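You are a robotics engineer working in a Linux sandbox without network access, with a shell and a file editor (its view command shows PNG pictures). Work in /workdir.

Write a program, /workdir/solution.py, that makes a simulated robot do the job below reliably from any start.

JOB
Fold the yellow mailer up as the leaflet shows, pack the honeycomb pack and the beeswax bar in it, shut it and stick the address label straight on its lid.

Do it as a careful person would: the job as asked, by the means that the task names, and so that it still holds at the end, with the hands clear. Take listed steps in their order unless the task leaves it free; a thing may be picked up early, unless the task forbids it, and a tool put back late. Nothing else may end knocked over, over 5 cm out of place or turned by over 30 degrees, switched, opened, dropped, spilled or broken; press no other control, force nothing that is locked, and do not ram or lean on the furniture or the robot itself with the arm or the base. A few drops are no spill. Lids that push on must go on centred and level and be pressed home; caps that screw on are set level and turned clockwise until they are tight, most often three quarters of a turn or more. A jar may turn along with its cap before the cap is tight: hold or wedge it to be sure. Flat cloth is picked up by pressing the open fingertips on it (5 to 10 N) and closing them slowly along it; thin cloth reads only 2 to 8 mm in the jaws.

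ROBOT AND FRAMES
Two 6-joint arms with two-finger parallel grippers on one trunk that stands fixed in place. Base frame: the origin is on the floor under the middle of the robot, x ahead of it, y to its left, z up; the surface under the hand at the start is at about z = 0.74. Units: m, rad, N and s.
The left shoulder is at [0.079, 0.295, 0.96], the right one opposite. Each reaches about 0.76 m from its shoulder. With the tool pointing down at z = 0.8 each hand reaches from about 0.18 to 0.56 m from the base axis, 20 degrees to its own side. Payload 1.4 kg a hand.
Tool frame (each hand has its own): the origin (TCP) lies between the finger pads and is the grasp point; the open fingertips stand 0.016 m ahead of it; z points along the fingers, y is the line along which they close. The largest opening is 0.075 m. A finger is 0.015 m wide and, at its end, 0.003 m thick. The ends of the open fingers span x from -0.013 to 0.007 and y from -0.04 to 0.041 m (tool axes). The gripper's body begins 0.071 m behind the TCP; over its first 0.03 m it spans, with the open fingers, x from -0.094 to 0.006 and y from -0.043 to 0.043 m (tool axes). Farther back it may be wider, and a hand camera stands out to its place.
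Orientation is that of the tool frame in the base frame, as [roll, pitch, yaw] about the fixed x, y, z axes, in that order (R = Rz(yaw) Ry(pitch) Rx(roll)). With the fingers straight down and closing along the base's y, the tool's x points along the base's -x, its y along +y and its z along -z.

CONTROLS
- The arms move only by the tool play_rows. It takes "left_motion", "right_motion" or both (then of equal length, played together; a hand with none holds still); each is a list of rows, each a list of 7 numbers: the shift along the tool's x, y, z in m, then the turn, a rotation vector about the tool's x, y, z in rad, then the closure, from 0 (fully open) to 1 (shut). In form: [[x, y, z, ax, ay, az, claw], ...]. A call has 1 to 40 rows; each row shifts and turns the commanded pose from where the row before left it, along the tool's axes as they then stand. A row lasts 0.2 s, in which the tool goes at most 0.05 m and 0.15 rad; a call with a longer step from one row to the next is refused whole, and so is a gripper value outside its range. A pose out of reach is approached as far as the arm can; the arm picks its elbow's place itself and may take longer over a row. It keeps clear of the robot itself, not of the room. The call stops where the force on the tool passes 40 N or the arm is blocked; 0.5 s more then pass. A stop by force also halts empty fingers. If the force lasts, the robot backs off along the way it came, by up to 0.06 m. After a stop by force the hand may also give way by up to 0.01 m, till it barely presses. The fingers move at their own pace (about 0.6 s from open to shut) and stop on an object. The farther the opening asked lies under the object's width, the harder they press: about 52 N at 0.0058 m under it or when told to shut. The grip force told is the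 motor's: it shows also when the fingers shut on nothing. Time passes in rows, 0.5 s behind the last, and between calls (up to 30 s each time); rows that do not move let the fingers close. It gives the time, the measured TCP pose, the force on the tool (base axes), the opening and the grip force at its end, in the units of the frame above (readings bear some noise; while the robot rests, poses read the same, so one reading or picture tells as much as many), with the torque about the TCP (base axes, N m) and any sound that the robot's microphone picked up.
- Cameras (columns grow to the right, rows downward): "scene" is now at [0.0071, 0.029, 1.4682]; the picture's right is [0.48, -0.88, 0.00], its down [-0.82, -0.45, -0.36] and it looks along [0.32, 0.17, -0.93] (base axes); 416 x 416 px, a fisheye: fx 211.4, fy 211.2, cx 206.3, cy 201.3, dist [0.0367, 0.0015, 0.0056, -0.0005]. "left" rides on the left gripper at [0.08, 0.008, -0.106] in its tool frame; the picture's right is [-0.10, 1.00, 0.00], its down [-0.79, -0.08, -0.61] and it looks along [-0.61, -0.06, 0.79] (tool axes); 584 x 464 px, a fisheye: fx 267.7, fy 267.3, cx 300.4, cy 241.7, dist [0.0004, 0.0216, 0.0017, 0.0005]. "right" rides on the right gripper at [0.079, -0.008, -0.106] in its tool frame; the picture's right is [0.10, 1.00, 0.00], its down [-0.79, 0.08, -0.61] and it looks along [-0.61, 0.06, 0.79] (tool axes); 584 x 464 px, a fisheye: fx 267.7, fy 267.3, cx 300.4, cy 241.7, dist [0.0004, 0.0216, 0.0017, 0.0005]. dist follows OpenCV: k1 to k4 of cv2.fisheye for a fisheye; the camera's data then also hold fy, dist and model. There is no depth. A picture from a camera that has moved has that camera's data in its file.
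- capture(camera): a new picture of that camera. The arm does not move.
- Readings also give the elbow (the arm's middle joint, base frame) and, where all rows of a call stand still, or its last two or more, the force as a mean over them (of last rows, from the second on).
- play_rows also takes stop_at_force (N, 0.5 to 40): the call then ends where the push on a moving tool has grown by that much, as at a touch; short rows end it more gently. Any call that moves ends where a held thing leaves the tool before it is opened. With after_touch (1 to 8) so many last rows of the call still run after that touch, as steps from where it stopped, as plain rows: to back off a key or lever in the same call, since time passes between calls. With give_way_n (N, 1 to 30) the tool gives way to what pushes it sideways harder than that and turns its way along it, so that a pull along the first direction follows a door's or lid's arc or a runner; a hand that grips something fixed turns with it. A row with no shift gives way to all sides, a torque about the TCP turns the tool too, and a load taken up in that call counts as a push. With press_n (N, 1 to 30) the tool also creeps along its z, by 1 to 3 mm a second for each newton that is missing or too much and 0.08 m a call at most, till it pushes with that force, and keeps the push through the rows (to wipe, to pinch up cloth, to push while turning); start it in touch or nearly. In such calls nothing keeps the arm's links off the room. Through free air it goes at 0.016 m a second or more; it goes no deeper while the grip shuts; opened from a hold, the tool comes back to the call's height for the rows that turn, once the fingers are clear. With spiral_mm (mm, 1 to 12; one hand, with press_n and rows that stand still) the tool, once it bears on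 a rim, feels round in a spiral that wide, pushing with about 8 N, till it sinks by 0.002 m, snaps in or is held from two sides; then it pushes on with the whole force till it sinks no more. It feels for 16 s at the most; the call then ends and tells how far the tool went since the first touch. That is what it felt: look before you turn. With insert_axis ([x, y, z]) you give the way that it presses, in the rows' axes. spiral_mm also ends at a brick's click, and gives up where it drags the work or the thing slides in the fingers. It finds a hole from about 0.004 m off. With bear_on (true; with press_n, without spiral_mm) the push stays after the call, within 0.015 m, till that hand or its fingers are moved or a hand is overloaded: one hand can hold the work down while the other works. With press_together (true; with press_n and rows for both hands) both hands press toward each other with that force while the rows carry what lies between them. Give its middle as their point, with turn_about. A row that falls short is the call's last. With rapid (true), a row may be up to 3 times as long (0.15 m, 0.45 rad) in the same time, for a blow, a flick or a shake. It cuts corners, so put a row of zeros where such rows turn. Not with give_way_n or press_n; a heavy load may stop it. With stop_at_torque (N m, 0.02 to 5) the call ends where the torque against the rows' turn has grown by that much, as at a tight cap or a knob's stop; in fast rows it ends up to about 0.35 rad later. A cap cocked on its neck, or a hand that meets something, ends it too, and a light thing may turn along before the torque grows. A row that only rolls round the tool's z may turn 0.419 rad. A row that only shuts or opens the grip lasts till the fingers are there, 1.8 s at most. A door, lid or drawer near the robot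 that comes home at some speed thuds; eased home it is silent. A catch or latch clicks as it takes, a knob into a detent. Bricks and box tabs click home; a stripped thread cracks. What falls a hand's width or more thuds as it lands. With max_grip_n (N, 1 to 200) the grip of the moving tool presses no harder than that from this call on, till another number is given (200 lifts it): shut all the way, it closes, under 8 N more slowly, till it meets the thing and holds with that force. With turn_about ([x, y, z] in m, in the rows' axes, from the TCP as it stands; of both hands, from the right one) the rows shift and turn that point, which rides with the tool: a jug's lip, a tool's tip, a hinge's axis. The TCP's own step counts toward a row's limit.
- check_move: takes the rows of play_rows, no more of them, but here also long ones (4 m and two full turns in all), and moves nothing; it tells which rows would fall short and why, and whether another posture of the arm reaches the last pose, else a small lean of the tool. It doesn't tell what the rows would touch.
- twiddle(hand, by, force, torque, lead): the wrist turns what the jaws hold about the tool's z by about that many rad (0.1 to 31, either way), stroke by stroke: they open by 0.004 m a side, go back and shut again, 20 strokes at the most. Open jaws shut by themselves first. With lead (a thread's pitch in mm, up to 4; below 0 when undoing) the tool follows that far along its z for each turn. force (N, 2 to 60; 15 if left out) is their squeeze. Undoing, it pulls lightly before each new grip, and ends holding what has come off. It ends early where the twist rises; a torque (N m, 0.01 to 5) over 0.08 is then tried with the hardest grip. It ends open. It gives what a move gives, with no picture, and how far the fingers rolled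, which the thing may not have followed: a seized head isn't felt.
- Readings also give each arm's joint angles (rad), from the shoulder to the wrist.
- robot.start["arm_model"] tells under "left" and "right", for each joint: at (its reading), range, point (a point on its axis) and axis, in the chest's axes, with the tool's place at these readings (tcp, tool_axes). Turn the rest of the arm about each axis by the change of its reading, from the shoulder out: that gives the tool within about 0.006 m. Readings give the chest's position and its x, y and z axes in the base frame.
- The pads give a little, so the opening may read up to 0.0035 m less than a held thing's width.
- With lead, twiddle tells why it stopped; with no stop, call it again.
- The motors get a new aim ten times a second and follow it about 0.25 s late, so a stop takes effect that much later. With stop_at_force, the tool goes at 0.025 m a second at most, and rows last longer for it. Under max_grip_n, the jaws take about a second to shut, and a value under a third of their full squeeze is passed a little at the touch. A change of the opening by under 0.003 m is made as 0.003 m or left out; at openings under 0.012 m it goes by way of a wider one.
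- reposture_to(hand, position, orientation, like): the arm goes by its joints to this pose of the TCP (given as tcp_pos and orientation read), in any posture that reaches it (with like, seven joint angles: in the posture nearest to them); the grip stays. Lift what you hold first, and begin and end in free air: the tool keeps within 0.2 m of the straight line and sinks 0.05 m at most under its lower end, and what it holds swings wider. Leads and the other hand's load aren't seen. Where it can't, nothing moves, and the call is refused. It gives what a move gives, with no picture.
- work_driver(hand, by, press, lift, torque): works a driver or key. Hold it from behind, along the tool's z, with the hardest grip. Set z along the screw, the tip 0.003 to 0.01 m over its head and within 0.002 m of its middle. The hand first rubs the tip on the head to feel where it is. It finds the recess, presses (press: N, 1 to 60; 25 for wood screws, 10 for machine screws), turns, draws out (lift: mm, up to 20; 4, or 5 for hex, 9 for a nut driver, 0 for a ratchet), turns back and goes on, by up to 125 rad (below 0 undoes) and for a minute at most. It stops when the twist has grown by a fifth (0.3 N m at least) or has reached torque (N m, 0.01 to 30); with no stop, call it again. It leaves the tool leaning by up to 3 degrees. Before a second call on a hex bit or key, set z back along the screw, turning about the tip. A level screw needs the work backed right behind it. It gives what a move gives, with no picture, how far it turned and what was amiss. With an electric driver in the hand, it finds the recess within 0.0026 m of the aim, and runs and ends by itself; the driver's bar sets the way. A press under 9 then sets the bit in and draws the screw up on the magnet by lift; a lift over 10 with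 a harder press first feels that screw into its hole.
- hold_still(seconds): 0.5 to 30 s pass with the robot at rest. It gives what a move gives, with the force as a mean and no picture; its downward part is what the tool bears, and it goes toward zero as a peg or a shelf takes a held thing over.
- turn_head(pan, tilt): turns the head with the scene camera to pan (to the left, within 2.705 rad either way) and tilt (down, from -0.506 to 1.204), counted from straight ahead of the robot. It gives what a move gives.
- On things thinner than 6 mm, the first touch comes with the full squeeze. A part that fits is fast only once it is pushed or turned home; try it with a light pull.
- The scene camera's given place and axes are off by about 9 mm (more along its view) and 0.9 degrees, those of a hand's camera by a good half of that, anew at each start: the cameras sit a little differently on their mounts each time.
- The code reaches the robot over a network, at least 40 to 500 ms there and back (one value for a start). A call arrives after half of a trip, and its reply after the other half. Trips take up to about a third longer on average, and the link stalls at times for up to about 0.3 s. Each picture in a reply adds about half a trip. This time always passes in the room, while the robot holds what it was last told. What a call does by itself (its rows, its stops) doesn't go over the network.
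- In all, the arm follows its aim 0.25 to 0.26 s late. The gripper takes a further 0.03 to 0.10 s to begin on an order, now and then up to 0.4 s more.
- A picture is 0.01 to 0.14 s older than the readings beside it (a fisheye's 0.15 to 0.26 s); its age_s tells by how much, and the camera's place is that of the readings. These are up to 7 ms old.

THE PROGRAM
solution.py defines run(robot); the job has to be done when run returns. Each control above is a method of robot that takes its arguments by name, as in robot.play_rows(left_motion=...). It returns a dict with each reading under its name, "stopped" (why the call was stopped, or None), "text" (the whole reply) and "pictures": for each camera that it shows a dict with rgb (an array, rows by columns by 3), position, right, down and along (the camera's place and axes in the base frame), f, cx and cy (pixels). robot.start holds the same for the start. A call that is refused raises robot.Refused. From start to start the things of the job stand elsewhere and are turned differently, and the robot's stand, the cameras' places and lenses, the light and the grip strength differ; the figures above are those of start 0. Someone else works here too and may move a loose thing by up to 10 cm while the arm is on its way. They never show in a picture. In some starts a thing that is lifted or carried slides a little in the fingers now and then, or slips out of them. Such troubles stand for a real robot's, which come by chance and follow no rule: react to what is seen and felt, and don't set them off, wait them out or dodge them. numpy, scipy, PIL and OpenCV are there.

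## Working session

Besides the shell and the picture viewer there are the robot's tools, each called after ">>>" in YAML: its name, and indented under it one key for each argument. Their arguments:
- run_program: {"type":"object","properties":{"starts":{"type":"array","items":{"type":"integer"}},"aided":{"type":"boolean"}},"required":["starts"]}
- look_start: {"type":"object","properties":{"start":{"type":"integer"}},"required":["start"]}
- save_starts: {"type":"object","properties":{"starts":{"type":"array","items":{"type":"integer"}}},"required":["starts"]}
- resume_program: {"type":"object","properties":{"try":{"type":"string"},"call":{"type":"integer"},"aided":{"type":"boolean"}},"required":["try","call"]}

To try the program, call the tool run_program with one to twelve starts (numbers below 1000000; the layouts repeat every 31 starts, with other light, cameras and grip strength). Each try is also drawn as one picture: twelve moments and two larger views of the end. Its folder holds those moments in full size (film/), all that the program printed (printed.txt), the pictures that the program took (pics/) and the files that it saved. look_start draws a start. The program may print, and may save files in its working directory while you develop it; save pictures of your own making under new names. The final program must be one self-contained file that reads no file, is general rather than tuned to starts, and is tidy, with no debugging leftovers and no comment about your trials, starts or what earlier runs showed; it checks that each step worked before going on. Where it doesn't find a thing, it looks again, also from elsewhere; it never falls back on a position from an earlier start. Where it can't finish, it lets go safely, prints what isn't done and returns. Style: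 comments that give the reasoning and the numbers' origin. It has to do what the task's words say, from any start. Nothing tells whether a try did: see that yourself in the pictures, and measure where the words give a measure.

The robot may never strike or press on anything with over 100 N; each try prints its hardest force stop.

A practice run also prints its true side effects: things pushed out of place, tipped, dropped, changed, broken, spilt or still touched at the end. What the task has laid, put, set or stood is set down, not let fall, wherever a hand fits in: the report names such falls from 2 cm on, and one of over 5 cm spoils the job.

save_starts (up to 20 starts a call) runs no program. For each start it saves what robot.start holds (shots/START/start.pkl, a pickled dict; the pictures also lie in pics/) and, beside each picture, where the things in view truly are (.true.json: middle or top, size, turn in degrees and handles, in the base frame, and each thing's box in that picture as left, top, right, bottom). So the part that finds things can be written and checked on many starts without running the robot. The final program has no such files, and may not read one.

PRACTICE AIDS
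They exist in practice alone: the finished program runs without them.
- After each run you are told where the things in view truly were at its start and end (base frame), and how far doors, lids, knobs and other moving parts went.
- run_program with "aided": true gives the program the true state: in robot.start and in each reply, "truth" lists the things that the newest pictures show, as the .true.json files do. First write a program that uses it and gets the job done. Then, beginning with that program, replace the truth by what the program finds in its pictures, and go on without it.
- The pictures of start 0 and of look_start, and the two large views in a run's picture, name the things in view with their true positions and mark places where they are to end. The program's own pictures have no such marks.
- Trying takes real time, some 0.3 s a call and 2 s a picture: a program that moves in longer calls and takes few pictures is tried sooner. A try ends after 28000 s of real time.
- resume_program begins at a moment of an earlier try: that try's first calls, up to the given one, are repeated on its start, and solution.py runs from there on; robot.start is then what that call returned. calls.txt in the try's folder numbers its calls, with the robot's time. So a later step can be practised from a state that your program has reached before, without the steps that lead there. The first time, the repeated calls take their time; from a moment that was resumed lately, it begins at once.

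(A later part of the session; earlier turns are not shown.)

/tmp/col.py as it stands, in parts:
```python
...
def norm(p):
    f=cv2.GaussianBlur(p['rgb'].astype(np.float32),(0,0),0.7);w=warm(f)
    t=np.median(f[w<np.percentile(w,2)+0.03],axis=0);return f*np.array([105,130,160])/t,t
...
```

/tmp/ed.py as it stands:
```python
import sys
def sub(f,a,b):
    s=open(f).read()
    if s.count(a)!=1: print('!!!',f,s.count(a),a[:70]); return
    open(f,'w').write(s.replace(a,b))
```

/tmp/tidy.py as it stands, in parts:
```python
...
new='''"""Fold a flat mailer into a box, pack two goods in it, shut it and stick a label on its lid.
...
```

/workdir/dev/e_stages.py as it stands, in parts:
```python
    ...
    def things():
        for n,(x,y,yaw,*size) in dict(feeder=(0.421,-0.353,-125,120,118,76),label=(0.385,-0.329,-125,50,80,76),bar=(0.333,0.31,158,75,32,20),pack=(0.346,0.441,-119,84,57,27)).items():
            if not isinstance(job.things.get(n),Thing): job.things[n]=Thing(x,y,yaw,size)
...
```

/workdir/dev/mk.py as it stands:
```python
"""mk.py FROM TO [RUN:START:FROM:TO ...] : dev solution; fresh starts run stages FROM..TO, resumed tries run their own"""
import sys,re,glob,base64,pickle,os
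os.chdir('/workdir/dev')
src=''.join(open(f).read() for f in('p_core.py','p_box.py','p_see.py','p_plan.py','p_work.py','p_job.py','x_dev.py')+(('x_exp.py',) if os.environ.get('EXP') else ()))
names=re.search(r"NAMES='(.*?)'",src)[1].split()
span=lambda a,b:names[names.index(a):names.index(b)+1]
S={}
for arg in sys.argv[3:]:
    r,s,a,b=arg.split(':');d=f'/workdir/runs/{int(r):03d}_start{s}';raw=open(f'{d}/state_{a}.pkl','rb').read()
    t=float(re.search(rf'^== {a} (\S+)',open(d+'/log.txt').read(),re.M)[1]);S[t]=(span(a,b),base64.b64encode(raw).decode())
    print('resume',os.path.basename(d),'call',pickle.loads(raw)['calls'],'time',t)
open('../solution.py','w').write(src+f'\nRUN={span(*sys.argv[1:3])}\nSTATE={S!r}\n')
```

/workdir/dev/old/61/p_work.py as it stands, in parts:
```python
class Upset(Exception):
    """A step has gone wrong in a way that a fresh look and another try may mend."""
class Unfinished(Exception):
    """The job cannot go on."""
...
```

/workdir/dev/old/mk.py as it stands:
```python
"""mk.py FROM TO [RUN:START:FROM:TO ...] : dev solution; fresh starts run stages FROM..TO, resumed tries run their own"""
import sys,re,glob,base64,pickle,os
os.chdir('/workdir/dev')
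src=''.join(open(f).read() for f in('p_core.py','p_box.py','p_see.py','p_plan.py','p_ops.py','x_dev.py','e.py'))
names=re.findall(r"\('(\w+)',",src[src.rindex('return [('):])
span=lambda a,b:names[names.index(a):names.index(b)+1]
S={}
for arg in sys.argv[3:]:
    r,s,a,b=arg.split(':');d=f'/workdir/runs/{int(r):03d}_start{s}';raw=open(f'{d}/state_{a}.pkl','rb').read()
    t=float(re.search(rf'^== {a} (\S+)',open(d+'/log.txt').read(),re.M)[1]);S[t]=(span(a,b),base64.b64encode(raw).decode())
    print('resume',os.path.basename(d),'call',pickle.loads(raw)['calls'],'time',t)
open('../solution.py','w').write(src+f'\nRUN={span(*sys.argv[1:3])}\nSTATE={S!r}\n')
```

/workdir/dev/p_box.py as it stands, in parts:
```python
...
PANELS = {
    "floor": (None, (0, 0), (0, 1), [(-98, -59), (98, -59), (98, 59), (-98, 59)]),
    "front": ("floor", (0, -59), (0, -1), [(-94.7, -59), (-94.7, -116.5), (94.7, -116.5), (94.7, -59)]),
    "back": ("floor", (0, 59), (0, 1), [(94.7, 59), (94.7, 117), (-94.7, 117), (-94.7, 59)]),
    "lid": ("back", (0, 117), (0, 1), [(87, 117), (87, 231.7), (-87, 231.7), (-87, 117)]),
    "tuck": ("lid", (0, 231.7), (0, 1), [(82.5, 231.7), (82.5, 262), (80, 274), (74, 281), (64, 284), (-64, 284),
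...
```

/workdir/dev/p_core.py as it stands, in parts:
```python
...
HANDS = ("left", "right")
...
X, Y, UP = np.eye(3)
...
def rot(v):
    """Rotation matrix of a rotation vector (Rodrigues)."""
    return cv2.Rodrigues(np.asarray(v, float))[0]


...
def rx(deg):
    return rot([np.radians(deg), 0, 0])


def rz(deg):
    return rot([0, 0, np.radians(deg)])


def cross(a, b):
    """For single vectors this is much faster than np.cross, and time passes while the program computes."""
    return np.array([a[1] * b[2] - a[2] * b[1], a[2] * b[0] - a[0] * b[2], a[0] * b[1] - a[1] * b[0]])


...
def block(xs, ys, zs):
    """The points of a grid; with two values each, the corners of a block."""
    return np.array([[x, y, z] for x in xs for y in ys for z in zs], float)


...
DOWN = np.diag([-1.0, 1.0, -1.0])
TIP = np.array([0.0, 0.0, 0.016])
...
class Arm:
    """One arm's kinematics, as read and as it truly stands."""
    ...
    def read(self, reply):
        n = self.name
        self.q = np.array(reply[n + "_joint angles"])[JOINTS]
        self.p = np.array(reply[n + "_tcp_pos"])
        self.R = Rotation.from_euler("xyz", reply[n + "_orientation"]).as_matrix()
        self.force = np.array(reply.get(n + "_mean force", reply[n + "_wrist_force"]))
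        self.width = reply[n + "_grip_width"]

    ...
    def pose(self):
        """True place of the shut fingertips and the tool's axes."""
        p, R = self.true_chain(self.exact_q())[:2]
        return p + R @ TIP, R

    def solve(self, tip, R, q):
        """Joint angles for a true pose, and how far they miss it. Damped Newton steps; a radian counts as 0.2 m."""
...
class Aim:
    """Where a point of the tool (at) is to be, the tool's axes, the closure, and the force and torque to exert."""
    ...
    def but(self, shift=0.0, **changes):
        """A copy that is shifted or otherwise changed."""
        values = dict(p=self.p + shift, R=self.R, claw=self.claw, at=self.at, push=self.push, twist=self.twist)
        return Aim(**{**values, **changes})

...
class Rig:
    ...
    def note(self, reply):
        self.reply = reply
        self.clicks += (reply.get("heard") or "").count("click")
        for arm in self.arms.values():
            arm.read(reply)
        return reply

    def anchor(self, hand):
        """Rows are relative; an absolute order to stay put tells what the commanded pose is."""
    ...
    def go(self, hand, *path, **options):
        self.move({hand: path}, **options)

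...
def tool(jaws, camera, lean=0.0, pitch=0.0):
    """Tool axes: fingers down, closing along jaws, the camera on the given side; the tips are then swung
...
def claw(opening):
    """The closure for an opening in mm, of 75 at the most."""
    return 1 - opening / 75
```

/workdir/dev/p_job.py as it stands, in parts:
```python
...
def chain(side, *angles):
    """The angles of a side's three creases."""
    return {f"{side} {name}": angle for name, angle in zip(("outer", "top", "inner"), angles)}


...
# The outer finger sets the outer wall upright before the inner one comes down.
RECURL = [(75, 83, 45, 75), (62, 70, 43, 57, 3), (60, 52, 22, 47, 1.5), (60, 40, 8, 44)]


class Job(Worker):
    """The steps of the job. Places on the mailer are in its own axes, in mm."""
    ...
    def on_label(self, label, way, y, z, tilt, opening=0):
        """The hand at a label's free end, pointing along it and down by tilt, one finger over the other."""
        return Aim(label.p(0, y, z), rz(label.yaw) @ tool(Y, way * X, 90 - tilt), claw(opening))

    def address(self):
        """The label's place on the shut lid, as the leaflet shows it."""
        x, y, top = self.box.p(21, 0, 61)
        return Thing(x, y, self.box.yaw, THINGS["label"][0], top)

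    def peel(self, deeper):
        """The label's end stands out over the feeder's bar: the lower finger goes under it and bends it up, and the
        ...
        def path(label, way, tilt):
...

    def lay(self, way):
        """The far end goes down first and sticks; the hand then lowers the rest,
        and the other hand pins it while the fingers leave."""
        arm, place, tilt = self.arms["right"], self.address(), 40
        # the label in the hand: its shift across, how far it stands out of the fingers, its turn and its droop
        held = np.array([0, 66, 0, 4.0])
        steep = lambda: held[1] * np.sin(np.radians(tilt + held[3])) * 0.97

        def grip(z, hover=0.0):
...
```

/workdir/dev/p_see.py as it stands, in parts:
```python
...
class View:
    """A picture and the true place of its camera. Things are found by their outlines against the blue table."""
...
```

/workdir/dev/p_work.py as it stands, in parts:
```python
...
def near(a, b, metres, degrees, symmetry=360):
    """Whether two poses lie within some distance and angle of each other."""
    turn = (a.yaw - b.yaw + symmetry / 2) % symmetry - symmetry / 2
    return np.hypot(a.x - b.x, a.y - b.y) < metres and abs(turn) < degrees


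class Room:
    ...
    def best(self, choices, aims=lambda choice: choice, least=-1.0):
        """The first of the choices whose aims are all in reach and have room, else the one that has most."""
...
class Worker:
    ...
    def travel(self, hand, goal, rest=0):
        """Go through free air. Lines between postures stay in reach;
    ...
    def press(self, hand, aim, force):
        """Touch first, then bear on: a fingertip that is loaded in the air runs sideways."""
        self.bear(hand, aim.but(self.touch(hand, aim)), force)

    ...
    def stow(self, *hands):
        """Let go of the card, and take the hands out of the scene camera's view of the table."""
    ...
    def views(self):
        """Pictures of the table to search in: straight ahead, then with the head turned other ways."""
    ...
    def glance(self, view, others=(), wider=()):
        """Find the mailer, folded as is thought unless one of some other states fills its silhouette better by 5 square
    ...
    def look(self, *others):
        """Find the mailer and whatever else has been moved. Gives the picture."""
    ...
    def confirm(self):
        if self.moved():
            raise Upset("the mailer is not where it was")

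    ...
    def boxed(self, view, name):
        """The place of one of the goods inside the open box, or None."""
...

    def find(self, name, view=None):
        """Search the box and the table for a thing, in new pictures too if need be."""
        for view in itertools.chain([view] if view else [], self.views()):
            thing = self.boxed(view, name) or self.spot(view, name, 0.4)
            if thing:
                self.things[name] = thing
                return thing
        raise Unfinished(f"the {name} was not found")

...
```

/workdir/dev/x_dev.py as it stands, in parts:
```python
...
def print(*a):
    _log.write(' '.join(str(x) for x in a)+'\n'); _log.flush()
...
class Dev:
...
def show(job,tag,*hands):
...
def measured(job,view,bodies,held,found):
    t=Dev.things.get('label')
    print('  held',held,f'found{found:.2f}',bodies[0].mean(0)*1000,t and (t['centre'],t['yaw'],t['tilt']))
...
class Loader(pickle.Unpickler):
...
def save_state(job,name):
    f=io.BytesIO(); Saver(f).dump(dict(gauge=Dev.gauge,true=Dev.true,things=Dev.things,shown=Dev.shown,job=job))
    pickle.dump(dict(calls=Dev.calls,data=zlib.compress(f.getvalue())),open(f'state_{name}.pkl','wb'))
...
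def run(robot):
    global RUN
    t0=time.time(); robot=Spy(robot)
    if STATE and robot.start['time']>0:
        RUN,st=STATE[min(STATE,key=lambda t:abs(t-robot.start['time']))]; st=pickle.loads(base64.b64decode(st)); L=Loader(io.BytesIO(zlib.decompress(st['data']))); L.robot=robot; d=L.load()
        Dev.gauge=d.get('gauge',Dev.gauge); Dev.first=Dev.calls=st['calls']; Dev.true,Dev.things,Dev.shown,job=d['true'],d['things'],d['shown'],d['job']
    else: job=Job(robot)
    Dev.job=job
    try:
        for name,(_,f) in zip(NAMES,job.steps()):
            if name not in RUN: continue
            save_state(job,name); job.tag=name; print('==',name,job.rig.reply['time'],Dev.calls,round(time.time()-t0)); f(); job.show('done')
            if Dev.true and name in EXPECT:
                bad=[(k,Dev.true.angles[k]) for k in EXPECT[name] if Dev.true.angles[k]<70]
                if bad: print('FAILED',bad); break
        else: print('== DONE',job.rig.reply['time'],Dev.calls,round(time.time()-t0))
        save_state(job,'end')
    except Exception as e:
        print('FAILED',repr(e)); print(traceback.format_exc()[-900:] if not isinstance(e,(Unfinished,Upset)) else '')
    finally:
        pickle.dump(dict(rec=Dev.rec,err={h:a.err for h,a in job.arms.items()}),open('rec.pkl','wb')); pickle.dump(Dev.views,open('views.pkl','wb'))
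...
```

```bash
cd /workdir/dev; cat > /tmp/e84.py <<'E'
exec(open('/tmp/ed.py').read())
s=open('p_job.py').read()
a=s.index('    def lay(self, way):')
s=s[:a]+'''    def in_hand(self, lookout):
        """How the label lies in the right hand, as the left hand's camera sees it: its shift across, how far it stands
        out of the fingers, its turn and its droop."""

        def sheet(x):
            tip, R = self.arms["right"].pose()
            normal = R[:, 1] * np.sign(R[2, 1])
            corners = block((-25, 25), (x[1] - 80, x[1]), (0, 0.2)) @ (rz(x[2]) @ rx(-x[3])).T + [x[0], 0, 0]
            return [tip + corners @ [cross(R[:, 2], normal), R[:, 2], normal] / 1000]

        def fit(view, start, turn):
            change, _, found = view.fit(lambda x: sheet(start + x), [4, 5, turn, 3], "white", (25, 15, 8, 4, 2))
            return start + change, found, turn

        # A pale background hides the label's outline; seen from higher up, it has the lid and the table behind it.
        for lift in (0, 0.06):
            self.travel("left", lookout.but(UP * lift), rest=1)
            self.confirm()
            view = self.eyes.view("left")
            # A fit reaches some 20 mm from where it starts, so it also starts from a label that has slid inward.
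            # A large turn is believed only if it explains the outline clearly better than a small one.
            fits = [fit(view, HELD - [0, slide, 0, 0], turn) for slide in (0, 20) for turn in (2, 8)]
            held, found, _ = max(fits, key=lambda fit: fit[1] - 0.1 * (fit[2] > 2))
            print("fits", [(f[0], round(f[1], 2)) for f in fits])  # dev
            self.measured(view, sheet(held), held, found)  # dev
            # the fingers hide a third of the outline, and half of it if the label lies deep in them
            if found > (0.3 if lift else 0.45):
                # The label was taken straight and by its middle, and the hands are known to each other only within
                # 6 mm and 3 degrees. So only what goes beyond that counts as a slide in the fingers.
                return held - np.clip(held, [-6, 0, -3, 0], [6, 0, 3, 0])
        raise Upset("the label is not seen in the hand")

    def lay(self, way):
        """The far end goes down first and sticks; the hand then lowers the rest,
        and the other hand pins it while the fingers leave."""
        arm, place, tilt, held = self.arms["right"], self.address(), 40, HELD
        steep = lambda: held[1] * np.sin(np.radians(tilt + held[3])) * 0.97

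        def grip(z, hover=0.0):
            # with the far end in its place and the fingers z over the lid; the label bends, which shortens it a little
            aim = self.on_label(place, way, 40 - np.sqrt(held[1] ** 2 - 1.15 * z * z), z + hover, tilt)
            normal = aim.R[:, 1] * np.sign(aim.R[2, 1])
            return aim.but(place.p(-held[0], 0, 0) - place.p(0, 0, 0), R=rot(normal * -np.radians(held[2])) @ aim.R)

        def pin():
            # 48 mm from the right hand's fingertips, as long as that is well on the label
            spot = place.p(0, np.clip(88 - held[1], 24, 33), 0)
            turns = [self.box.R @ tool(rz(yaw) @ Y, rz(yaw) @ -X, 0, pitch)
                     for pitch in (30, 40, 50) for yaw in (0, -15, -30)]
            load, arm.load = arm.load, Arm.load
            room = self.room("left", beside=[grip(8).but(claw=claw(14))], but=PANELS)
            arm.load = load
            return room.best((Aim(spot, R, 1, TIP + [0.006, 0, 0]) for R in turns),
                             lambda aim: [aim, aim.but(-aim.R[:, 2] * 0.05)])

        self.travel("right", grip(steep(), 25))
        dab = pin()
        held = self.in_hand(dab.but(-dab.R[:, 2] * 0.11 + self.box.R @ Y * 0.02, claw=0))
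        dab, arm.load = pin(), Arm.load
        self.rig.go("right", grip(steep(), 15), grip(steep()), grip(min(25, steep())), grip(10), step=0.004, rest=1)
        self.show("laid", "right")  # dev
        self.rig.go("left", dab.but(-dab.R[:, 2] * 0.02), rest=1)
        self.press("left", dab, 12)
        free = arm.aim.but(arm.aim.R[:, 1] * np.sign(arm.aim.R[2, 1]) * 0.006, claw=claw(12))
        self.rig.go("right", free, rest=2)
        # the lower finger has to come 26 mm clear of the label's near end
        self.rig.go("right", free.but(self.box.R @ -Y * (80 - held[1] + 26) / 1000), step=0.004)
        self.show("back", "right")  # dev
        self.stow("right")
        # from the part that sticks outward, so that no blister is left
        for y in (10, -3, -15, -26, -35, 35):
            slack, spot = self.arms["left"].aim.but(push=np.zeros(3)), dab.but(p=place.p(0, y, 0))
            self.rig.go("left", slack, slack.but(UP * 0.014), spot.but(UP * 0.012), step=0.012)
            self.press("left", spot, 10)

    def label(self):
        """Peel the label, lay it and look at it. After a miss, the finger tries deeper or less deep under its end."""
        arm, way = self.arms["right"], None
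        for deeper in (0, 3, -3, 6, 0):
            try:
                if not len(arm.load):
                    way = self.peel(deeper)
                self.lay(way)
            except Upset as upset:
                print("Trying again:", upset)
                # a label is too thin to be felt, but the hand is empty if it still lies on the feeder
                if self.on_feeder(self.look()):
                    arm.load = Arm.load
                continue
            view = self.look()
            self.things["label"] = self.address()
            seen = self.spot(view, "label", 0.08)
            if seen and near(seen, self.address(), 0.02, 6, 180):
                return
            raise Unfinished("the label does not lie straight in its place")
        raise Unfinished("the label could not be taken")
'''
s=s.replace('''RECURL = [(75, 83, 45, 75), (62, 70, 43, 57, 3), (60, 52, 22, 47, 1.5), (60, 40, 8, 44)]
''','''RECURL = [(75, 83, 45, 75), (62, 70, 43, 57, 3), (60, 52, 22, 47, 1.5), (60, 40, 8, 44)]
# The label as it is meant to be held: by the last 14 of its 80 mm, straight, and drooping by 4 degrees.
HELD = np.array([0, 66, 0, 4.0])
''')
open('p_job.py','w').write(s)
sub('p_work.py','''    def find(self, name, view=None):
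        """Search the box and the table for a thing, in new pictures too if need be."""
        for view in itertools.chain([view] if view else [], self.views()):
            thing = self.boxed(view, name) or self.spot(view, name, 0.4)
''','''    def on_feeder(self, view):
        """The label's place on the feeder, or None. It lies 4 cm from the feeder's middle; white elsewhere is not it."""
        seen = self.spot(view, "label", 0.4)
        return seen if seen and near(seen, self.things["feeder"], 0.07, 360) else None

    def find(self, name, view=None):
        """Search the box and the table for a thing, in new pictures too if need be."""
        for view in itertools.chain([view] if view else [], self.views()):
            thing = self.on_feeder(view) if name == "label" else self.boxed(view, name) or self.spot(view, name, 0.4)
''')
E
python3 /tmp/e84.py
cd /workdir; python3 - <<'E'
import glob,re,numpy as np
D=[]
for f in sorted(glob.glob('runs/0[4-8]*/log.txt')):
    fe=None
    for l in open(f):
        m=re.search(r'spot scene (feeder|label) \((-?\d+),(-?\d+),(-?\d+)\) score(\S+) found(\S+)',l)
        if m:
            p=np.array([float(m[2]),float(m[3])])
            if m[1]=='feeder': fe=p
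            elif fe is not None: D.append((np.linalg.norm(p-fe),float(m[5]),f)); fe=None
d=np.array([x[0] for x in D]); print(len(d),np.percentile(d,[0,1,50,99,100])); print(sorted(D)[-5:]); print(sorted(D,key=lambda x:x[1])[:5])
E
```

```text
488 [ 35.35533906  38.00459854  46.61544808 384.01853342 442.54943227]
[(np.float64(385.0402576354841), 0.89, 'runs/066_start2/log.txt'), (np.float64(389.39054944875073), 0.87, 'runs/067_start95/log.txt'), (np.float64(389.6511260088953), 0.73, 'runs/062_start2/log.txt'), (np.float64(399.2993864257745), 0.89, 'runs/066_start777/log.txt'), (np.float64(442.5494322671762), 0.87, 'runs/068_start130/log.txt')]
[(np.float64(389.6511260088953), 0.73, 'runs/062_start2/log.txt'), (np.float64(47.16990566028302), 0.78, 'runs/061_start2/log.txt'), (np.float64(47.16990566028302), 0.78, 'runs/061_start2/log.txt'), (np.float64(56.08029957123981), 0.79, 'runs/061_start2/log.txt'), (np.float64(47.16990566028302), 0.79, 'runs/061_start2/log.txt')]
```

```bash
cd /workdir; python3 - <<'E'
import glob,re,numpy as np
D=[]
for f in sorted(glob.glob('runs/0[4-8]*/log.txt')):
    fe=None
    for l in open(f):
        m=re.search(r'spot scene (feeder|label) \((-?\d+),(-?\d+),(-?\d+)\) score(\S+) found(\S+)',l)
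        if m:
            p=np.array([float(m[2]),float(m[3])])
            if m[1]=='feeder': fe=p
            elif fe is not None: D.append((round(float(np.linalg.norm(p-fe))),float(m[5]),f)); fe=None
D=[x for x in D if x[0]<200]
d=np.array([x[0] for x in D]); print(len(d),np.percentile(d,[0,1,25,50,75,99,100])); print(sorted(D)[-12:])
E
grep -h "spot scene feeder" runs/07*/log.txt | head -12; ls runs/0[78]*/state_label.pkl | tail -30 | tr '\n' ' '
```

```text
480 [35. 38. 46. 47. 47. 56. 57.]
[(54, 0.86, 'runs/066_start2/log.txt'), (55, 0.8, 'runs/062_start2/log.txt'), (55, 0.85, 'runs/063_start20/log.txt'), (55, 0.88, 'runs/074_start2004/log.txt'), (56, 0.79, 'runs/061_start2/log.txt'), (56, 0.83, 'runs/061_start16/log.txt'), (56, 0.87, 'runs/064_start419/log.txt'), (56, 0.87, 'runs/065_start47/log.txt'), (56, 0.87, 'runs/066_start16/log.txt'), (56, 0.87, 'runs/067_start16/log.txt'), (56, 0.87, 'runs/074_start2000/log.txt'), (57, 0.82, 'runs/063_start28/log.txt')]
  spot scene feeder (382,-238,34) score0.73 found0.73 err(-2.8,3.7,89.9)
  spot scene feeder (528,-274,63) score0.72 found0.92 err(1.3,5.3,-0.7)
  spot scene feeder (528,-274,63) score0.59 found0.95 err(1.8,5.3,-0.6)
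  spot scene feeder (528,-274,62) score0.59 found0.97 err(1.5,5.4,-1.2)
  spot scene feeder (528,-274,63) score0.59 found0.94 err(2.0,5.3,-0.6)
  spot scene feeder (528,-274,63) score0.58 found0.92 err(1.5,5.6,-0.1)
  spot scene feeder (526,-273,63) score0.58 found1.00 err(0.2,5.9,-0.4)
  spot scene feeder (527,-277,63) score0.58 found0.94 err(3.8,4.9,0.1)
  spot scene feeder (527,-277,63) score0.59 found0.94 err(3.5,4.8,0.0)
  spot scene feeder (528,-278,63) score0.58 found0.94 err(4.2,4.2,-0.2)
  spot scene feeder (527,-277,62) score0.58 found0.97 err(3.3,4.6,-0.6)
  spot scene feeder (527,-278,62) score0.59 found0.97 err(3.7,4.3,-0.6)
runs/072_start1017/state_label.pkl runs/072_start1018/state_label.pkl runs/072_start1022/state_label.pkl runs/072_start1023/state_label.pkl runs/072_start1024/state_label.pkl runs/072_start1025/state_label.pkl runs/072_start1026/state_label.pkl runs/072_start1027/state_label.pkl runs/072_start1028/state_label.pkl runs/072_start1029/state_label.pkl runs/072_start1030/state_label.pkl runs/074_start1010/state_label.pkl runs/074_start1029/state_label.pkl runs/074_start2000/state_label.pkl runs/074_start2001/state_label.pkl runs/074_start2002/state_label.pkl runs/074_start2003/state_label.pkl runs/074_start2004/state_label.pkl runs/074_start2005/state_label.pkl runs/074_start2006/state_label.pkl runs/074_start2007/state_label.pkl 
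```

```bash
cd /workdir/dev; sed -i 's/near(seen, self.things\["feeder"\], 0.07, 360)/near(seen, self.things["feeder"], 0.08, 360)/; s/It lies 4 cm from the feeder.s middle; white elsewhere is not it./It lies 5 cm from the feeder'"'"'s middle; white elsewhere is not it./' p_work.py
cat > /tmp/o2.py <<'E'
import glob,json,numpy as np,cv2,sys,pickle,zlib,io,os,re
from PIL import Image,ImageDraw
os.chdir('/tmp')
src=''.join(open('/workdir/dev/'+f).read() for f in('p_core.py','p_box.py','p_see.py','p_plan.py','p_work.py','p_job.py','x_dev.py'))
exec(src)
import builtins; P=builtins.print
def load(f):
    st=pickle.load(open(f,'rb')); L=Loader(io.BytesIO(zlib.decompress(st['data']))); L.robot=None; return L.load()
def pic(f):
    p=json.load(open(f[:-4]+'.json')); p['rgb']=np.array(Image.open(f).convert('RGB')); return p
def handview(job,hand,f,f0):
    p=pic(f); arm=job.arms[hand]; s=json.load(open(f0))
    p0,R0=arm.chain(arm.q_home)[:2]
    C0=Rotation.from_matrix(np.c_[s['right'],s['down'],s['along']]).as_matrix(); m=R0.T@(np.array(s['position'])-p0); M=R0.T@C0
    C=Rotation.from_matrix(np.c_[p['right'],p['down'],p['along']]).as_matrix(); R=C@M.T; t=np.array(p['position'])-R@m
    err=arm.err; arm.err=np.zeros(18); q,miss=arm.solve(t+R@TIP,R,arm.q_home); arm.err=err
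    v=View(p,*job.eyes.place(hand,p,q,err)); v.source=(hand,p,q); return v
if __name__=='__main__':
  for f in sorted(glob.glob('/workdir/runs/07[0-4]*/state_label.pkl')):
    d=os.path.dirname(f); log=open(d+'/log.txt').read()
    m=re.findall(r'  held (.*?found\S+)',log)
    if not m: continue
    job=load(f)['job']; rec=pickle.load(open(d+'/rec.pkl','rb'))['rec']
    v=handview(job,'left',sorted(glob.glob(d+'/pics/*_left.png'))[-1],d+'/pics/000_left.json')
    r=min(rec,key=lambda r:np.abs(r['q']['left']-v.source[2]).max()); a=job.arms['right']; a.q=r['q']['right']; a.p,a.R=a.chain(a.q)[:2]
    job.travel=lambda *a,**k:None; job.confirm=lambda:None; job.eyes.view=lambda c:v; job.measured=lambda *a:None
    out=[]; globals()['print']=lambda *a:out.append(a[1])
    try: h=job.in_hand(Aim(X,DOWN,0))
    except Upset: h=None
    P(os.path.basename(d),m[-1],h,' '.join(f'{x[0][1]:.0f}/{x[0][2]:.0f}/{x[1]:.2f}' for x in out[0]))
E
python3 /tmp/o2.py
```

```text
072_start1017 [ 0.  64.7  0.   4.3] found0.69 [ 0.  64.5  0.   4.3] 64/-1/0.70 64/-1/0.72 64/-1/0.68 64/-2/0.72
072_start1018 [ 0.  62.8  0.   4.6] found0.53 None 66/0/0.00 66/0/0.00 46/0/0.00 46/0/0.00
072_start1022 [ 0.  62.6  0.   4.8] found0.63 [ 0.  62.4  0.   4.7] 62/1/0.63 62/1/0.63 62/1/0.63 62/1/0.63
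072_start1023 [ 0.  65.3  0.   4.2] found0.65 [ 0.  65.6  0.   4.3] 66/-1/0.65 66/-1/0.66 65/-1/0.64 65/-1/0.63
072_start1024 [ 0.  64.8  0.   4.7] found0.65 [ 0.  64.7  0.   4.7] 65/-1/0.65 65/-1/0.66 65/-1/0.65 65/-1/0.66
072_start1025 [-0.8 64.7  0.   4.4] found0.59 None 66/0/0.00 66/0/0.00 28/0/0.09 28/7/0.10
072_start1026 [ 0.  68.6  0.   3.2] found0.74 [ 0.  68.5  0.   3.2] 69/-1/0.73 69/-2/0.73 68/-1/0.71 68/-1/0.71
072_start1027 [ 0.  65.9  0.   4.7] found0.75 [ 0.  66.   0.   4.8] 66/-0/0.75 66/-1/0.75 66/-1/0.75 66/-1/0.75
072_start1028 [ 0.  59.8  0.   4.4] found0.63 [ 0.  59.4  0.   4.2] 59/-0/0.65 59/-1/0.58 59/-1/0.63 59/-2/0.50
072_start1029 [ 0.  67.7  0.   4.6] found0.67 None 66/0/0.00 66/0/0.00 46/0/0.00 46/5/0.01
072_start1030 [ 0.  73.2  0.   4.5] found0.59 [ 0.  72.9  0.   4.5] 73/-0/0.59 73/-0/0.58 73/-0/0.59 73/-1/0.59
074_start1010 [ 0.  61.6  0.   4.5] found0.58 [ 0.  61.6  0.   4.4] 62/-1/0.58 62/-1/0.58 61/-1/0.58 61/-1/0.58
074_start1029 [ 0.  66.6  0.   4. ] found0.65 [ 0.  66.4  0.   3.8] 66/-1/0.66 66/-2/0.63 66/-1/0.63 66/-2/0.63
074_start2000 [ 0.  60.8  0.   4.7] found0.64 [ 0.  61.1  0.   4.5] 61/-1/0.64 61/-2/0.62 61/-1/0.64 61/-2/0.62
074_start2001 [ 0.  63.5  0.   3.6] found0.70 None 66/0/0.00 66/0/0.00 25/0/0.09 24/1/0.10
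074_start2002 [ 0.  66.6  0.   3.8] found0.57 [ 0.  65.8  0.   4.2] 66/-0/0.57 66/-1/0.57 66/-1/0.59 66/-1/0.59
074_start2003 [ 0.  63.2  0.   4. ] found0.66 [ 0.  63.1  0.   4.2] 63/-1/0.64 63/-2/0.66 63/-1/0.66 63/-2/0.66
074_start2004 [ 0.  64.9  0.   3.4] found0.70 [ 0.  64.2  0.   4.2] 64/-0/0.71 64/-0/0.70 64/-0/0.71 64/-0/0.71
074_start2005 [ 0.  65.2  0.   4.5] found0.77 [ 0.  65.3  0.   4.4] 65/-0/0.77 65/-0/0.77 65/-0/0.77 65/-0/0.77
074_start2006 [ 0.  66.4  0.   4.5] found0.58 [ 0.  66.6  0.   4.6] 67/-1/0.58 67/-1/0.58 66/-1/0.58 66/-1/0.58
074_start2007 [ 0.  65.3  0.   4.6] found0.64 [ 0.  65.3  0.   4.5] 65/-0/0.64 65/-0/0.64 65/-0/0.64 65/-1/0.65
```

```bash
cd /workdir/dev; python3 - <<'E'
s=open('/tmp/o2.py').read()
s=s.replace("    r=min(rec,key=lambda r:np.abs(r['q']['left']-v.source[2]).max());","""    L=job.arms['left']; t=L.chain(v.source[2])
    near_=[r for r in rec if np.linalg.norm(L.chain(r['q']['left'])[0]-t[0])<0.002]; P('   ',len(near_),np.degrees(v.source[2]),[np.degrees(r['q']['left']) for r in near_[:1]]) if len(near_)!=2 else 0
    r=near_[0];""")
open('/tmp/o2.py','w').write(s)
E
python3 /tmp/o2.py 2>&1 | cut -c1-150 | grep -B1 -E "1018|1025|1029|2001|Error"
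```

```text
072_start1017 [ 0.  64.7  0.   4.3] found0.69 [ 0.  64.5  0.   4.3] 64/-1/0.70 64/-1/0.72 64/-1/0.68 64/-2/0.72
072_start1018 [ 0.  62.8  0.   4.6] found0.53 [ 0.  62.7  0.   4.8] 63/-0/0.51 63/-1/0.53 63/-1/0.52 63/-1/0.51
--
072_start1024 [ 0.  64.8  0.   4.7] found0.65 [ 0.  64.7  0.   4.7] 65/-1/0.65 65/-1/0.66 65/-1/0.65 65/-1/0.66
072_start1025 [-0.8 64.7  0.   4.4] found0.59 [ 0.  64.7  0.   4. ] 65/-0/0.56 65/-0/0.56 64/-1/0.55 64/-1/0.54
--
072_start1028 [ 0.  59.8  0.   4.4] found0.63 [ 0.  59.4  0.   4.2] 59/-0/0.65 59/-1/0.58 59/-1/0.63 59/-2/0.50
072_start1029 [ 0.  67.7  0.   4.6] found0.67 [ 0.  67.3  0.   4.3] 68/-1/0.64 68/-1/0.62 67/-1/0.64 67/-1/0.64
--
074_start1010 [ 0.  61.6  0.   4.5] found0.58 [ 0.  61.6  0.   4.4] 62/-1/0.58 62/-1/0.58 61/-1/0.58 61/-1/0.58
074_start1029 [ 0.  66.6  0.   4. ] found0.65 [ 0.  66.4  0.   3.8] 66/-1/0.66 66/-2/0.63 66/-1/0.63 66/-2/0.63
074_start2000 [ 0.  60.8  0.   4.7] found0.64 [ 0.  61.1  0.   4.5] 61/-1/0.64 61/-2/0.62 61/-1/0.64 61/-2/0.62
074_start2001 [ 0.  63.5  0.   3.6] found0.70 [ 0.  63.6  0.   3.8] 64/-1/0.72 64/-3/0.69 64/-1/0.73 64/-3/0.71
```

```bash
cd /workdir/dev; cat > /tmp/o3.py <<'E'
exec(open('/tmp/o2.py').read().split("if __name__")[0])
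d=load('/workdir/runs/084_start3139/state_end.pkl'); job=d['job']
o=load('/workdir/runs/074_start2000/state_label.pkl')['job']
job.box=o.box; job.most=o.most
for n in('pack','bar','label'): job.things.pop(n,None)
P(list(o.things),o.box.angles)
Dev.gauge=d['gauge']; Dev.true=None
p=pic('/workdir/runs/083_start3139/pics/565_scene.png'); s=View(p,*job.eyes.place('scene',p,None,job.eyes.head)); s.source=('scene',p,None)
P(job.glance(s,(),[(0.35,80)]),job.box.x,job.box.y,job.box.yaw,job.misfit)
Dev.calls=538; Dev.things={}; Dev.shown={}
os.makedirs('/workdir/runs/900_start3139',exist_ok=True); os.chdir('/workdir/runs/900_start3139'); save_state(job,'label'); open('log.txt','w').write('== label 1270.6\n')
E
python3 /tmp/o3.py
cat > x_exp.py <<'E'

_label=Job.label
def label(job):
    rig=job.rig; rig.note(rig.robot.start)
    job.arms['right'].aim=job.arms['right'].aim.but(claw=1); job.arms['left'].aim=job.arms['left'].aim.but(claw=0)
    for h in HANDS: rig.anchor(h)
    arm=job.arms['right']; R=arm.pose()[1]
    way=max((1,-1),key=lambda w:np.trace(job.on_label(job.address(),w,0,0,40).R.T@R)); print('way',way)
    _peel=job.peel
    def peel(deeper):
        job.peel=_peel; arm.load=block(np.linspace(-25, 25, 6), (0,), np.linspace(20, 82, 7)) / 1000; job.origins['right']=arm.aim; return way
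    job.peel=peel
    _label(job); del job.peel
Job.label=label
E
EXP=1 python3 mk.py find bring 900:3139:label:label; mv /workdir/runs/900_start3139 /tmp/
```

```text
['feeder', 'label'] {'floor': 0.0, 'front': 90, 'back': 90.0, 'lid': 90, 'tuck': 90, 'left front ear': 90, 'left back ear': 90, 'left wing': 90, 'left outer': 90, 'left top': 90, 'left inner': 90, 'right front ear': 90, 'right back ear': 90, 'right wing': 90, 'right outer': 90, 'right top': 90, 'right inner': 90}
True 0.3907035434137531 0.06709888600902304 -47.76941315751741 0.0
resume 900_start3139 call 538 time 1270.6
```

>>> resume_program:
  try: "083_start3139"
  call: 538
  aided: true

```text
start 3139: the program ran to its end; ended at 1271 s after 0 calls; force stops 1, the hardest at 40 N; side effects: hp label is still touched; picture: runs/085_start3139/film.png
truly, at the start (base frame, m): yellow mailer middle [0.393, 0.112, 0.741], turned 117.0 degrees; honeycomb pack middle [0.553, 0.401, 0.753], turned 6.0 degrees; yellow mailer inside top [0.39, 0.111, 0.743], turned 117.0 degrees; beeswax bar middle [0.4, 0.381, 0.75], turned -61.0 degrees; address label middle [0.326, -0.194, 0.815], turned -73.0 degrees; yellow mailer left lid wing middle [0.285, -0.063, 0.741], turned to 0.0 degrees (shut 90.0, open 0.0); yellow mailer lid middle [0.238, 0.034, 0.741], turned to -0.0 degrees (shut 90.0, open 0.0); yellow mailer left back ear middle [0.37, -0.035, 0.741], turned to 0.0 degrees (shut 90.0, open 0.0); yellow mailer tuck flap middle [0.164, -0.003, 0.741], turned to -0.0 degrees (shut 90.0, open 0.0); yellow mailer back wall middle [0.315, 0.073, 0.741], turned to -0.0 degrees (shut 90.0, open 0.0); label feeder middle [0.367, -0.182, 0.777], turned -73.0 degrees; yellow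 mailer right lid wing middle [0.188, 0.13, 0.741], turned to 0.0 degrees (shut 90.0, open 0.0); yellow mailer left outer wall middle [0.451, -0.002, 0.741], turned to -0.0 degrees (shut 90.0, open 0.0); yellow mailer left wall top middle [0.465, -0.03, 0.741], turned to 0.0 degrees (shut 90.0, open 0.0); yellow mailer right back ear middle [0.262, 0.181, 0.741], turned to 0.0 degrees (shut 90.0, open 0.0); yellow mailer left inner wall middle [0.48, -0.059, 0.741], turned to 0.0 degrees (shut 90.0, open 0.0)
truly, at the end (base frame, m): yellow mailer middle [0.382, 0.067, 0.741], turned -48.0 degrees; honeycomb pack middle [0.399, 0.044, 0.756], turned 42.0 degrees; yellow mailer inside top [0.385, 0.069, 0.743], turned -48.0 degrees; beeswax bar middle [0.352, 0.093, 0.753], turned 42.0 degrees; address label middle [0.402, 0.051, 0.87], turned -48.0 degrees; yellow mailer lid middle [0.382, 0.067, 0.798], turned to 90.0 degrees (shut 90.0, open 0.0); yellow mailer right wall top middle [0.446, -0.004, 0.8], turned to 90.4 degrees (shut 90.0, open 0.0); yellow mailer left wall top middle [0.318, 0.137, 0.8], turned to 89.3 degrees (shut 90.0, open 0.0); yellow mailer tuck flap middle [0.34, 0.029, 0.771], turned to 89.6 degrees (shut 90.0, open 0.0); yellow mailer right lid wing middle [0.438, 0.003, 0.777], turned to 96.4 degrees (shut 90.0, open 0.0); yellow mailer front wall middle [0.338, 0.027, 0.77], turned to 89.1 degrees (shut 90.0, open 0.0); yellow mailer right inner wall middle [0.443, -0.001, 0.771], turned to 88.9 degrees (shut 90.0, open 0.0); yellow mailer left back ear middle [0.342, 0.159, 0.769], turned to 89.5 degrees (shut 90.0, open 0.0); yellow mailer right front ear middle [0.421, -0.026, 0.77], turned to 89.7 degrees (shut 90.0, open 0.0);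 yellow mailer right outer wall middle [0.448, -0.007, 0.771], turned to 89.5 degrees (shut 90.0, open 0.0); yellow mailer left lid wing middle [0.325, 0.129, 0.777], turned to 95.9 degrees (shut 90.0, open 0.0)
truly, parts that move: yellow mailer left lid wing turns from 90 (shut) to 0 (open) degrees: 0 at the start, 0 to 165.4 on the way, 95.9 at the end; yellow mailer lid turns from 90 (shut) to 0 (open) degrees: -0 at the start, -0.9 to 90 on the way, 90 at the end; yellow mailer left back ear turns from 90 (shut) to 0 (open) degrees: 0 at the start, 0 to 152.5 on the way, 89.5 at the end; yellow mailer tuck flap turns from 90 (shut) to 0 (open) degrees: -0 at the start, -0.3 to 119.2 on the way, 89.6 at the end; yellow mailer back wall turns from 90 (shut) to 0 (open) degrees: -0 at the start, -0.1 to 91.3 on the way, 91.2 at the end; yellow mailer right lid wing turns from 90 (shut) to 0 (open) degrees: 0 at the start, 0 to 165.9 on the way, 96.4 at the end; yellow mailer left outer wall turns from 90 (shut) to 0 (open) degrees: -0 at the start, -0 to 90.4 on the way, 89.5 at the end; yellow mailer left wall top turns from 90 (shut) to 0 (open) degrees: 0 at the start, -0.3 to 98.4 on the way, 89.3 at the end
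```

```bash
cd /workdir; cat runs/085_start3139/log.txt runs/085_start3139/printed.txt | tail -20
```

```text
== label 263.2 538 0
FAILED AttributeError("'NoneType' object has no attribute 'start'")
Traceback (most recent call last):
  File "solution.py", line 2515, in run
    save_state(job,name); job.tag=name; print('==',name,job.rig.reply['time'],Dev.calls,round(time.time()-t0)); f(); job.show('done')
                                                                                                                ~^^
  File "solution.py", line 2535, in label
    rig=job.rig; rig.note(rig.robot.start)
                          ^^^^^^^^^^^^^^^
AttributeError: 'NoneType' object has no attribute 'start'
```

```bash
cd /workdir/dev; sed -i 's/^    Dev.job=job$/    Dev.job=job; job.rig.robot=robot/' x_dev.py; mv /tmp/900_start3139 /workdir/runs/; EXP=1 python3 mk.py find bring 900:3139:label:label; mv /workdir/runs/900_start3139 /tmp/
```

```text
resume 900_start3139 call 538 time 1270.6
```

>>> resume_program:
  try: "083_start3139"
  call: 538
  aided: true

```text
start 3139: the program ran to its end; ended at 1355 s after 47 calls; force stops 0; side effects: hp label is still touched; picture: runs/086_start3139/film.png
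truly, at the start (base frame, m): yellow mailer middle [0.393, 0.112, 0.741], turned 117.0 degrees; honeycomb pack middle [0.553, 0.401, 0.753], turned 6.0 degrees; yellow mailer inside top [0.39, 0.111, 0.743], turned 117.0 degrees; beeswax bar middle [0.4, 0.381, 0.75], turned -61.0 degrees; address label middle [0.326, -0.194, 0.815], turned -73.0 degrees; yellow mailer left lid wing middle [0.285, -0.063, 0.741], turned to 0.0 degrees (shut 90.0, open 0.0); yellow mailer lid middle [0.238, 0.034, 0.741], turned to -0.0 degrees (shut 90.0, open 0.0); yellow mailer left back ear middle [0.37, -0.035, 0.741], turned to 0.0 degrees (shut 90.0, open 0.0); yellow mailer tuck flap middle [0.164, -0.003, 0.741], turned to -0.0 degrees (shut 90.0, open 0.0); yellow mailer back wall middle [0.315, 0.073, 0.741], turned to -0.0 degrees (shut 90.0, open 0.0); label feeder middle [0.367, -0.182, 0.777], turned -73.0 degrees; yellow mailer right lid wing middle [0.188, 0.13, 0.741], turned to 0.0 degrees (shut 90.0, open 0.0); yellow mailer left outer wall middle [0.451, -0.002, 0.741], turned to -0.0 degrees (shut 90.0, open 0.0); yellow mailer left wall top middle [0.465, -0.03, 0.741], turned to 0.0 degrees (shut 90.0, open 0.0); yellow mailer right back ear middle [0.262, 0.181, 0.741], turned to 0.0 degrees (shut 90.0, open 0.0); yellow mailer left inner wall middle [0.48, -0.059, 0.741], turned to 0.0 degrees (shut 90.0, open 0.0)
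truly, at the end (base frame, m): yellow mailer middle [0.382, 0.066, 0.741], turned -48.0 degrees; address label middle [0.218, -0.524, 0.952], turned 140.0 degrees; label feeder middle [0.367, -0.182, 0.777], turned -73.0 degrees; yellow mailer left wall top middle [0.318, 0.137, 0.8], turned to 89.2 degrees (shut 90.0, open 0.0); yellow mailer left outer wall middle [0.316, 0.14, 0.771], turned to 89.5 degrees (shut 90.0, open 0.0)
truly, parts that move: yellow mailer left lid wing turns from 90 (shut) to 0 (open) degrees: 0 at the start, 0 to 95.9 on the way, 95.9 at the end; yellow mailer lid turns from 90 (shut) to 0 (open) degrees: -0 at the start, -0 to 91.2 on the way, 91.2 at the end; yellow mailer left back ear turns from 90 (shut) to 0 (open) degrees: 0 at the start, 0 to 0 on the way, 0 at the end; yellow mailer tuck flap turns from 90 (shut) to 0 (open) degrees: -0 at the start, -0 to 89.6 on the way, 88.3 at the end; yellow mailer back wall turns from 90 (shut) to 0 (open) degrees: -0 at the start, -0 to 91.2 on the way, 91.1 at the end; yellow mailer right lid wing turns from 90 (shut) to 0 (open) degrees: 0 at the start, 0 to 96.4 on the way, 96.3 at the end; yellow mailer left outer wall turns from 90 (shut) to 0 (open) degrees: -0 at the start, -0 to 89.5 on the way, 89.5 at the end; yellow mailer left wall top turns from 90 (shut) to 0 (open) degrees: 0 at the start, 0 to 89.3 on the way, 89.2 at the end
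```

```bash
cd /workdir; cat $(ls -d runs/08[5-9]_start3139 | tail -1)/log.txt | cut -c1-230
```

```text
== label 263.2 538 0
way 1
lag 1.3
lag 1.4
fits [(array([ 5.6, 66.2, -0.2,  1.9]), np.float64(0.06)), (array([  7.9,  69.6, -28.1,  -3.9]), np.float64(0.22)), (array([-1. , 36.3,  0.2,  1.8]), np.float64(0.25)), (array([  7.1,  46. , -24.5,  -3.8]), np.float64(0.18))]
  held [-1.  36.3  0.2  1.8] found0.25 [398.   47.3 874.2] ([0.4095, 0.0537, 0.872], -47.3, 40)
lag 1.6
fits [(array([21.8, 75.7, -0.4, -0.3]), np.float64(0.51)), (array([21.9, 75.6, -1.3,  0.4]), np.float64(0.51)), (array([23. , 42. , -0.2,  0.9]), np.float64(0.65)), (array([23. , 42. , -0.3,  1. ]), np.float64(0.65))]
  held [23.  42.  -0.2  0.9] found0.65 [417.3  32.6 870.4] ([0.4095, 0.0537, 0.872], -47.3, 40)
tight left 0.58
5 laid r:[ 4.2 -1.1 71.2] lag[ 0.2 -0.5  0.2] F[ 1.2 -0.7  1.1] w26.4 g8 front=89 back=91 lid=90 tuck=90 Lw=96 Lo=90 Lt=89 Rfe=90 Rw=96 Ro=90 Rt=90 Ri=89
8 touch l:[26.4 33.  60.2] lag[ 5.4 -0.   7.2] F[-0.1  1.3  4.5] w0.0 g39
9 press l:[18.3 33.7 55.7] lag[-2.7  0.7 -3.1] F[ 0.   0.8 11.5] w0.0 g39
11 back r:[  3.3 -62.3  72.9] lag[-0.7 -1.6 -2.7] F[-1.8  3.  -2. ] w26.2 g8
lag 2.0
15 touch l:[25.6 11.  57.3] lag[4.6 1.  4.3] F[-0.7 -0.   4.9] w0.0 g39
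16 press l:[19.5  7.5 54.9] lag[-1.5 -2.5 -1.4] F[1.  0.4 9.5] w0.0 g40
19 touch l:[25.1 -2.1 56.7] lag[4.1 0.9 3.7] F[0.3 0.1 3.2] w0.0 g38
20 press l:[19.7 -3.7 54.1] lag[-1.3 -0.7 -1.3] F[ 1.9  0.7 10.5] w0.0 g39
23 touch l:[ 23.5 -14.2  56.8] lag[2.5 0.8 3.8] F[-0.4 -0.   3.2] w0.0 g39
24 press l:[ 20.2 -15.6  53.6] lag[-0.8 -0.6 -1.8] F[ 0.4 -1.5 10.6] w0.0 g39
27 touch l:[ 24.2 -25.2  56. ] lag[3.2 0.8 3. ] F[ 0.1 -0.6  3.7] w0.0 g39
28 press l:[ 20. -26.  53.] lag[-1.  -0.  -1.7] F[-0.7 -0.7 10.5] w0.0 g39
31 touch l:[ 23.1 -34.8  55.7] lag[2.1 0.2 2.7] F[-0.1  0.2  3. ] w0.0 g39
32 press l:[ 19.8 -33.5  52.8] lag[-1.2  1.5 -1.5] F[-1.4 -0.6  9.9] w0.0 g39
35 touch l:[25.6 37.2 58.4] lag[4.6 2.2 5.4] F[-1.7 -0.6  3.4] w0.0 g40
36 press l:[19.6 33.7 56. ] lag[-1.4 -1.3 -1.1] F[ 1.1  0.3 10.6] w0.0 g39
lag 2.7
out of reach right [ 220. -520. 1015.] 0.0093 [-51.   11.2  81.3  87.4  93.2 -13.1]
lag 1.1
  look (390,66,-48) err(0.4,1.9,0.4) found0.78 moved(0,-2,-1) Lfe90/0 Lbe90/0 Li90/0 Rbe90/0
  spot scene feeder (375,-177,107) score0.88 found1.00 err(1.6,5.4,0.5)
  spot scene label (345,64,84) score0.00 found0.00 err(123.1,587.0,-55.6)
FAILED Unfinished('the label does not lie straight in its place')
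```

```bash
cd /workdir; ls runs/086_start3139/pics runs/086_start3139/film; python3 -c "
from PIL import Image
import glob
W=Image.new('RGB',(1500,1000))
L=sorted(glob.glob('runs/086_start3139/pics/*_left.png'))
for k,l in enumerate(L[-2:]):
    a=Image.open(l).convert('RGB'); W.paste(a.crop((180,160-70*k,330,310-70*k)).resize((500,500),Image.LANCZOS),(500*k,0))
s=Image.open(sorted(glob.glob('runs/086_start3139/pics/*_scene.png'))[-1]).convert('RGB'); W.paste(s.crop((260,130,400,270)).resize((500,500),Image.LANCZOS),(1000,0))
F=sorted(glob.glob('runs/086_start3139/film/*'))
for k,i in enumerate((1,3,11)):
    W.paste(Image.open(F[i]).convert('RGB').resize((500,375)),(500*k,500))
W.crop((0,0,1500,875)).save('dev/v.png')
"; grep -h -E " (shut|peeled) r:" runs/0[5-8]*/log.txt | grep -o -E "(shut|peeled) |w[0-9.]+ g[0-9]+" | paste -s -d' ' | sed 's/shut/\nshut/g' | sort | uniq -c | sort -rn | head -30
```

```text
runs/086_start3139/film:
00_1266s.png
01_1266s.png
02_1275s.png
03_1275s.png
04_1278s.png
05_1278s.png
06_1350s.png
07_1350s.png
08_1354s.png
09_1354s.png
10_1355s.png
11_1355s.png

runs/086_start3139/pics:
604_scene.json
604_scene.png
605_left.json
605_left.png
607_scene.json
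607_scene.png
608_left.json
608_left.png
647_scene.json
647_scene.png
     12 shut  peeled  
      9 shut  
      8 shut  w8.6 g51 
      8 shut  w8.5 g58 
      8 shut  w8.4 g59 
      8 shut  w2.2 g50 
      7 shut  w8.5 g56 
      6 shut  w8.5 g57 
      6 shut  w8.5 g52 
      6 shut  w8.4 g50 
      5 shut  w8.5 g51 
      5 shut  w8.4 g58 
      5 shut  w8.4 g57 
      5 shut  w8.4 g53 
      5 shut  w8.4 g51 
      4 shut  w8.5 g53 
      4 shut  w8.4 g56 
      4 shut  w8.4 g55 
      4 shut  w2.2 g52 
      4 shut  w0.3 g51 peeled  w0.3 g51 
      3 shut  w8.6 g58 
      3 shut  w8.6 g50 
      3 shut  w8.5 g59 
      3 shut  w8.5 g54 
      3 shut  w8.5 g50 
      3 shut  w8.4 g60 
      3 shut  w8.4 g52 
      3 shut  w8.3 g59 
      3 shut  w2.1 g59 
      3 shut  w2.0 g54 
```

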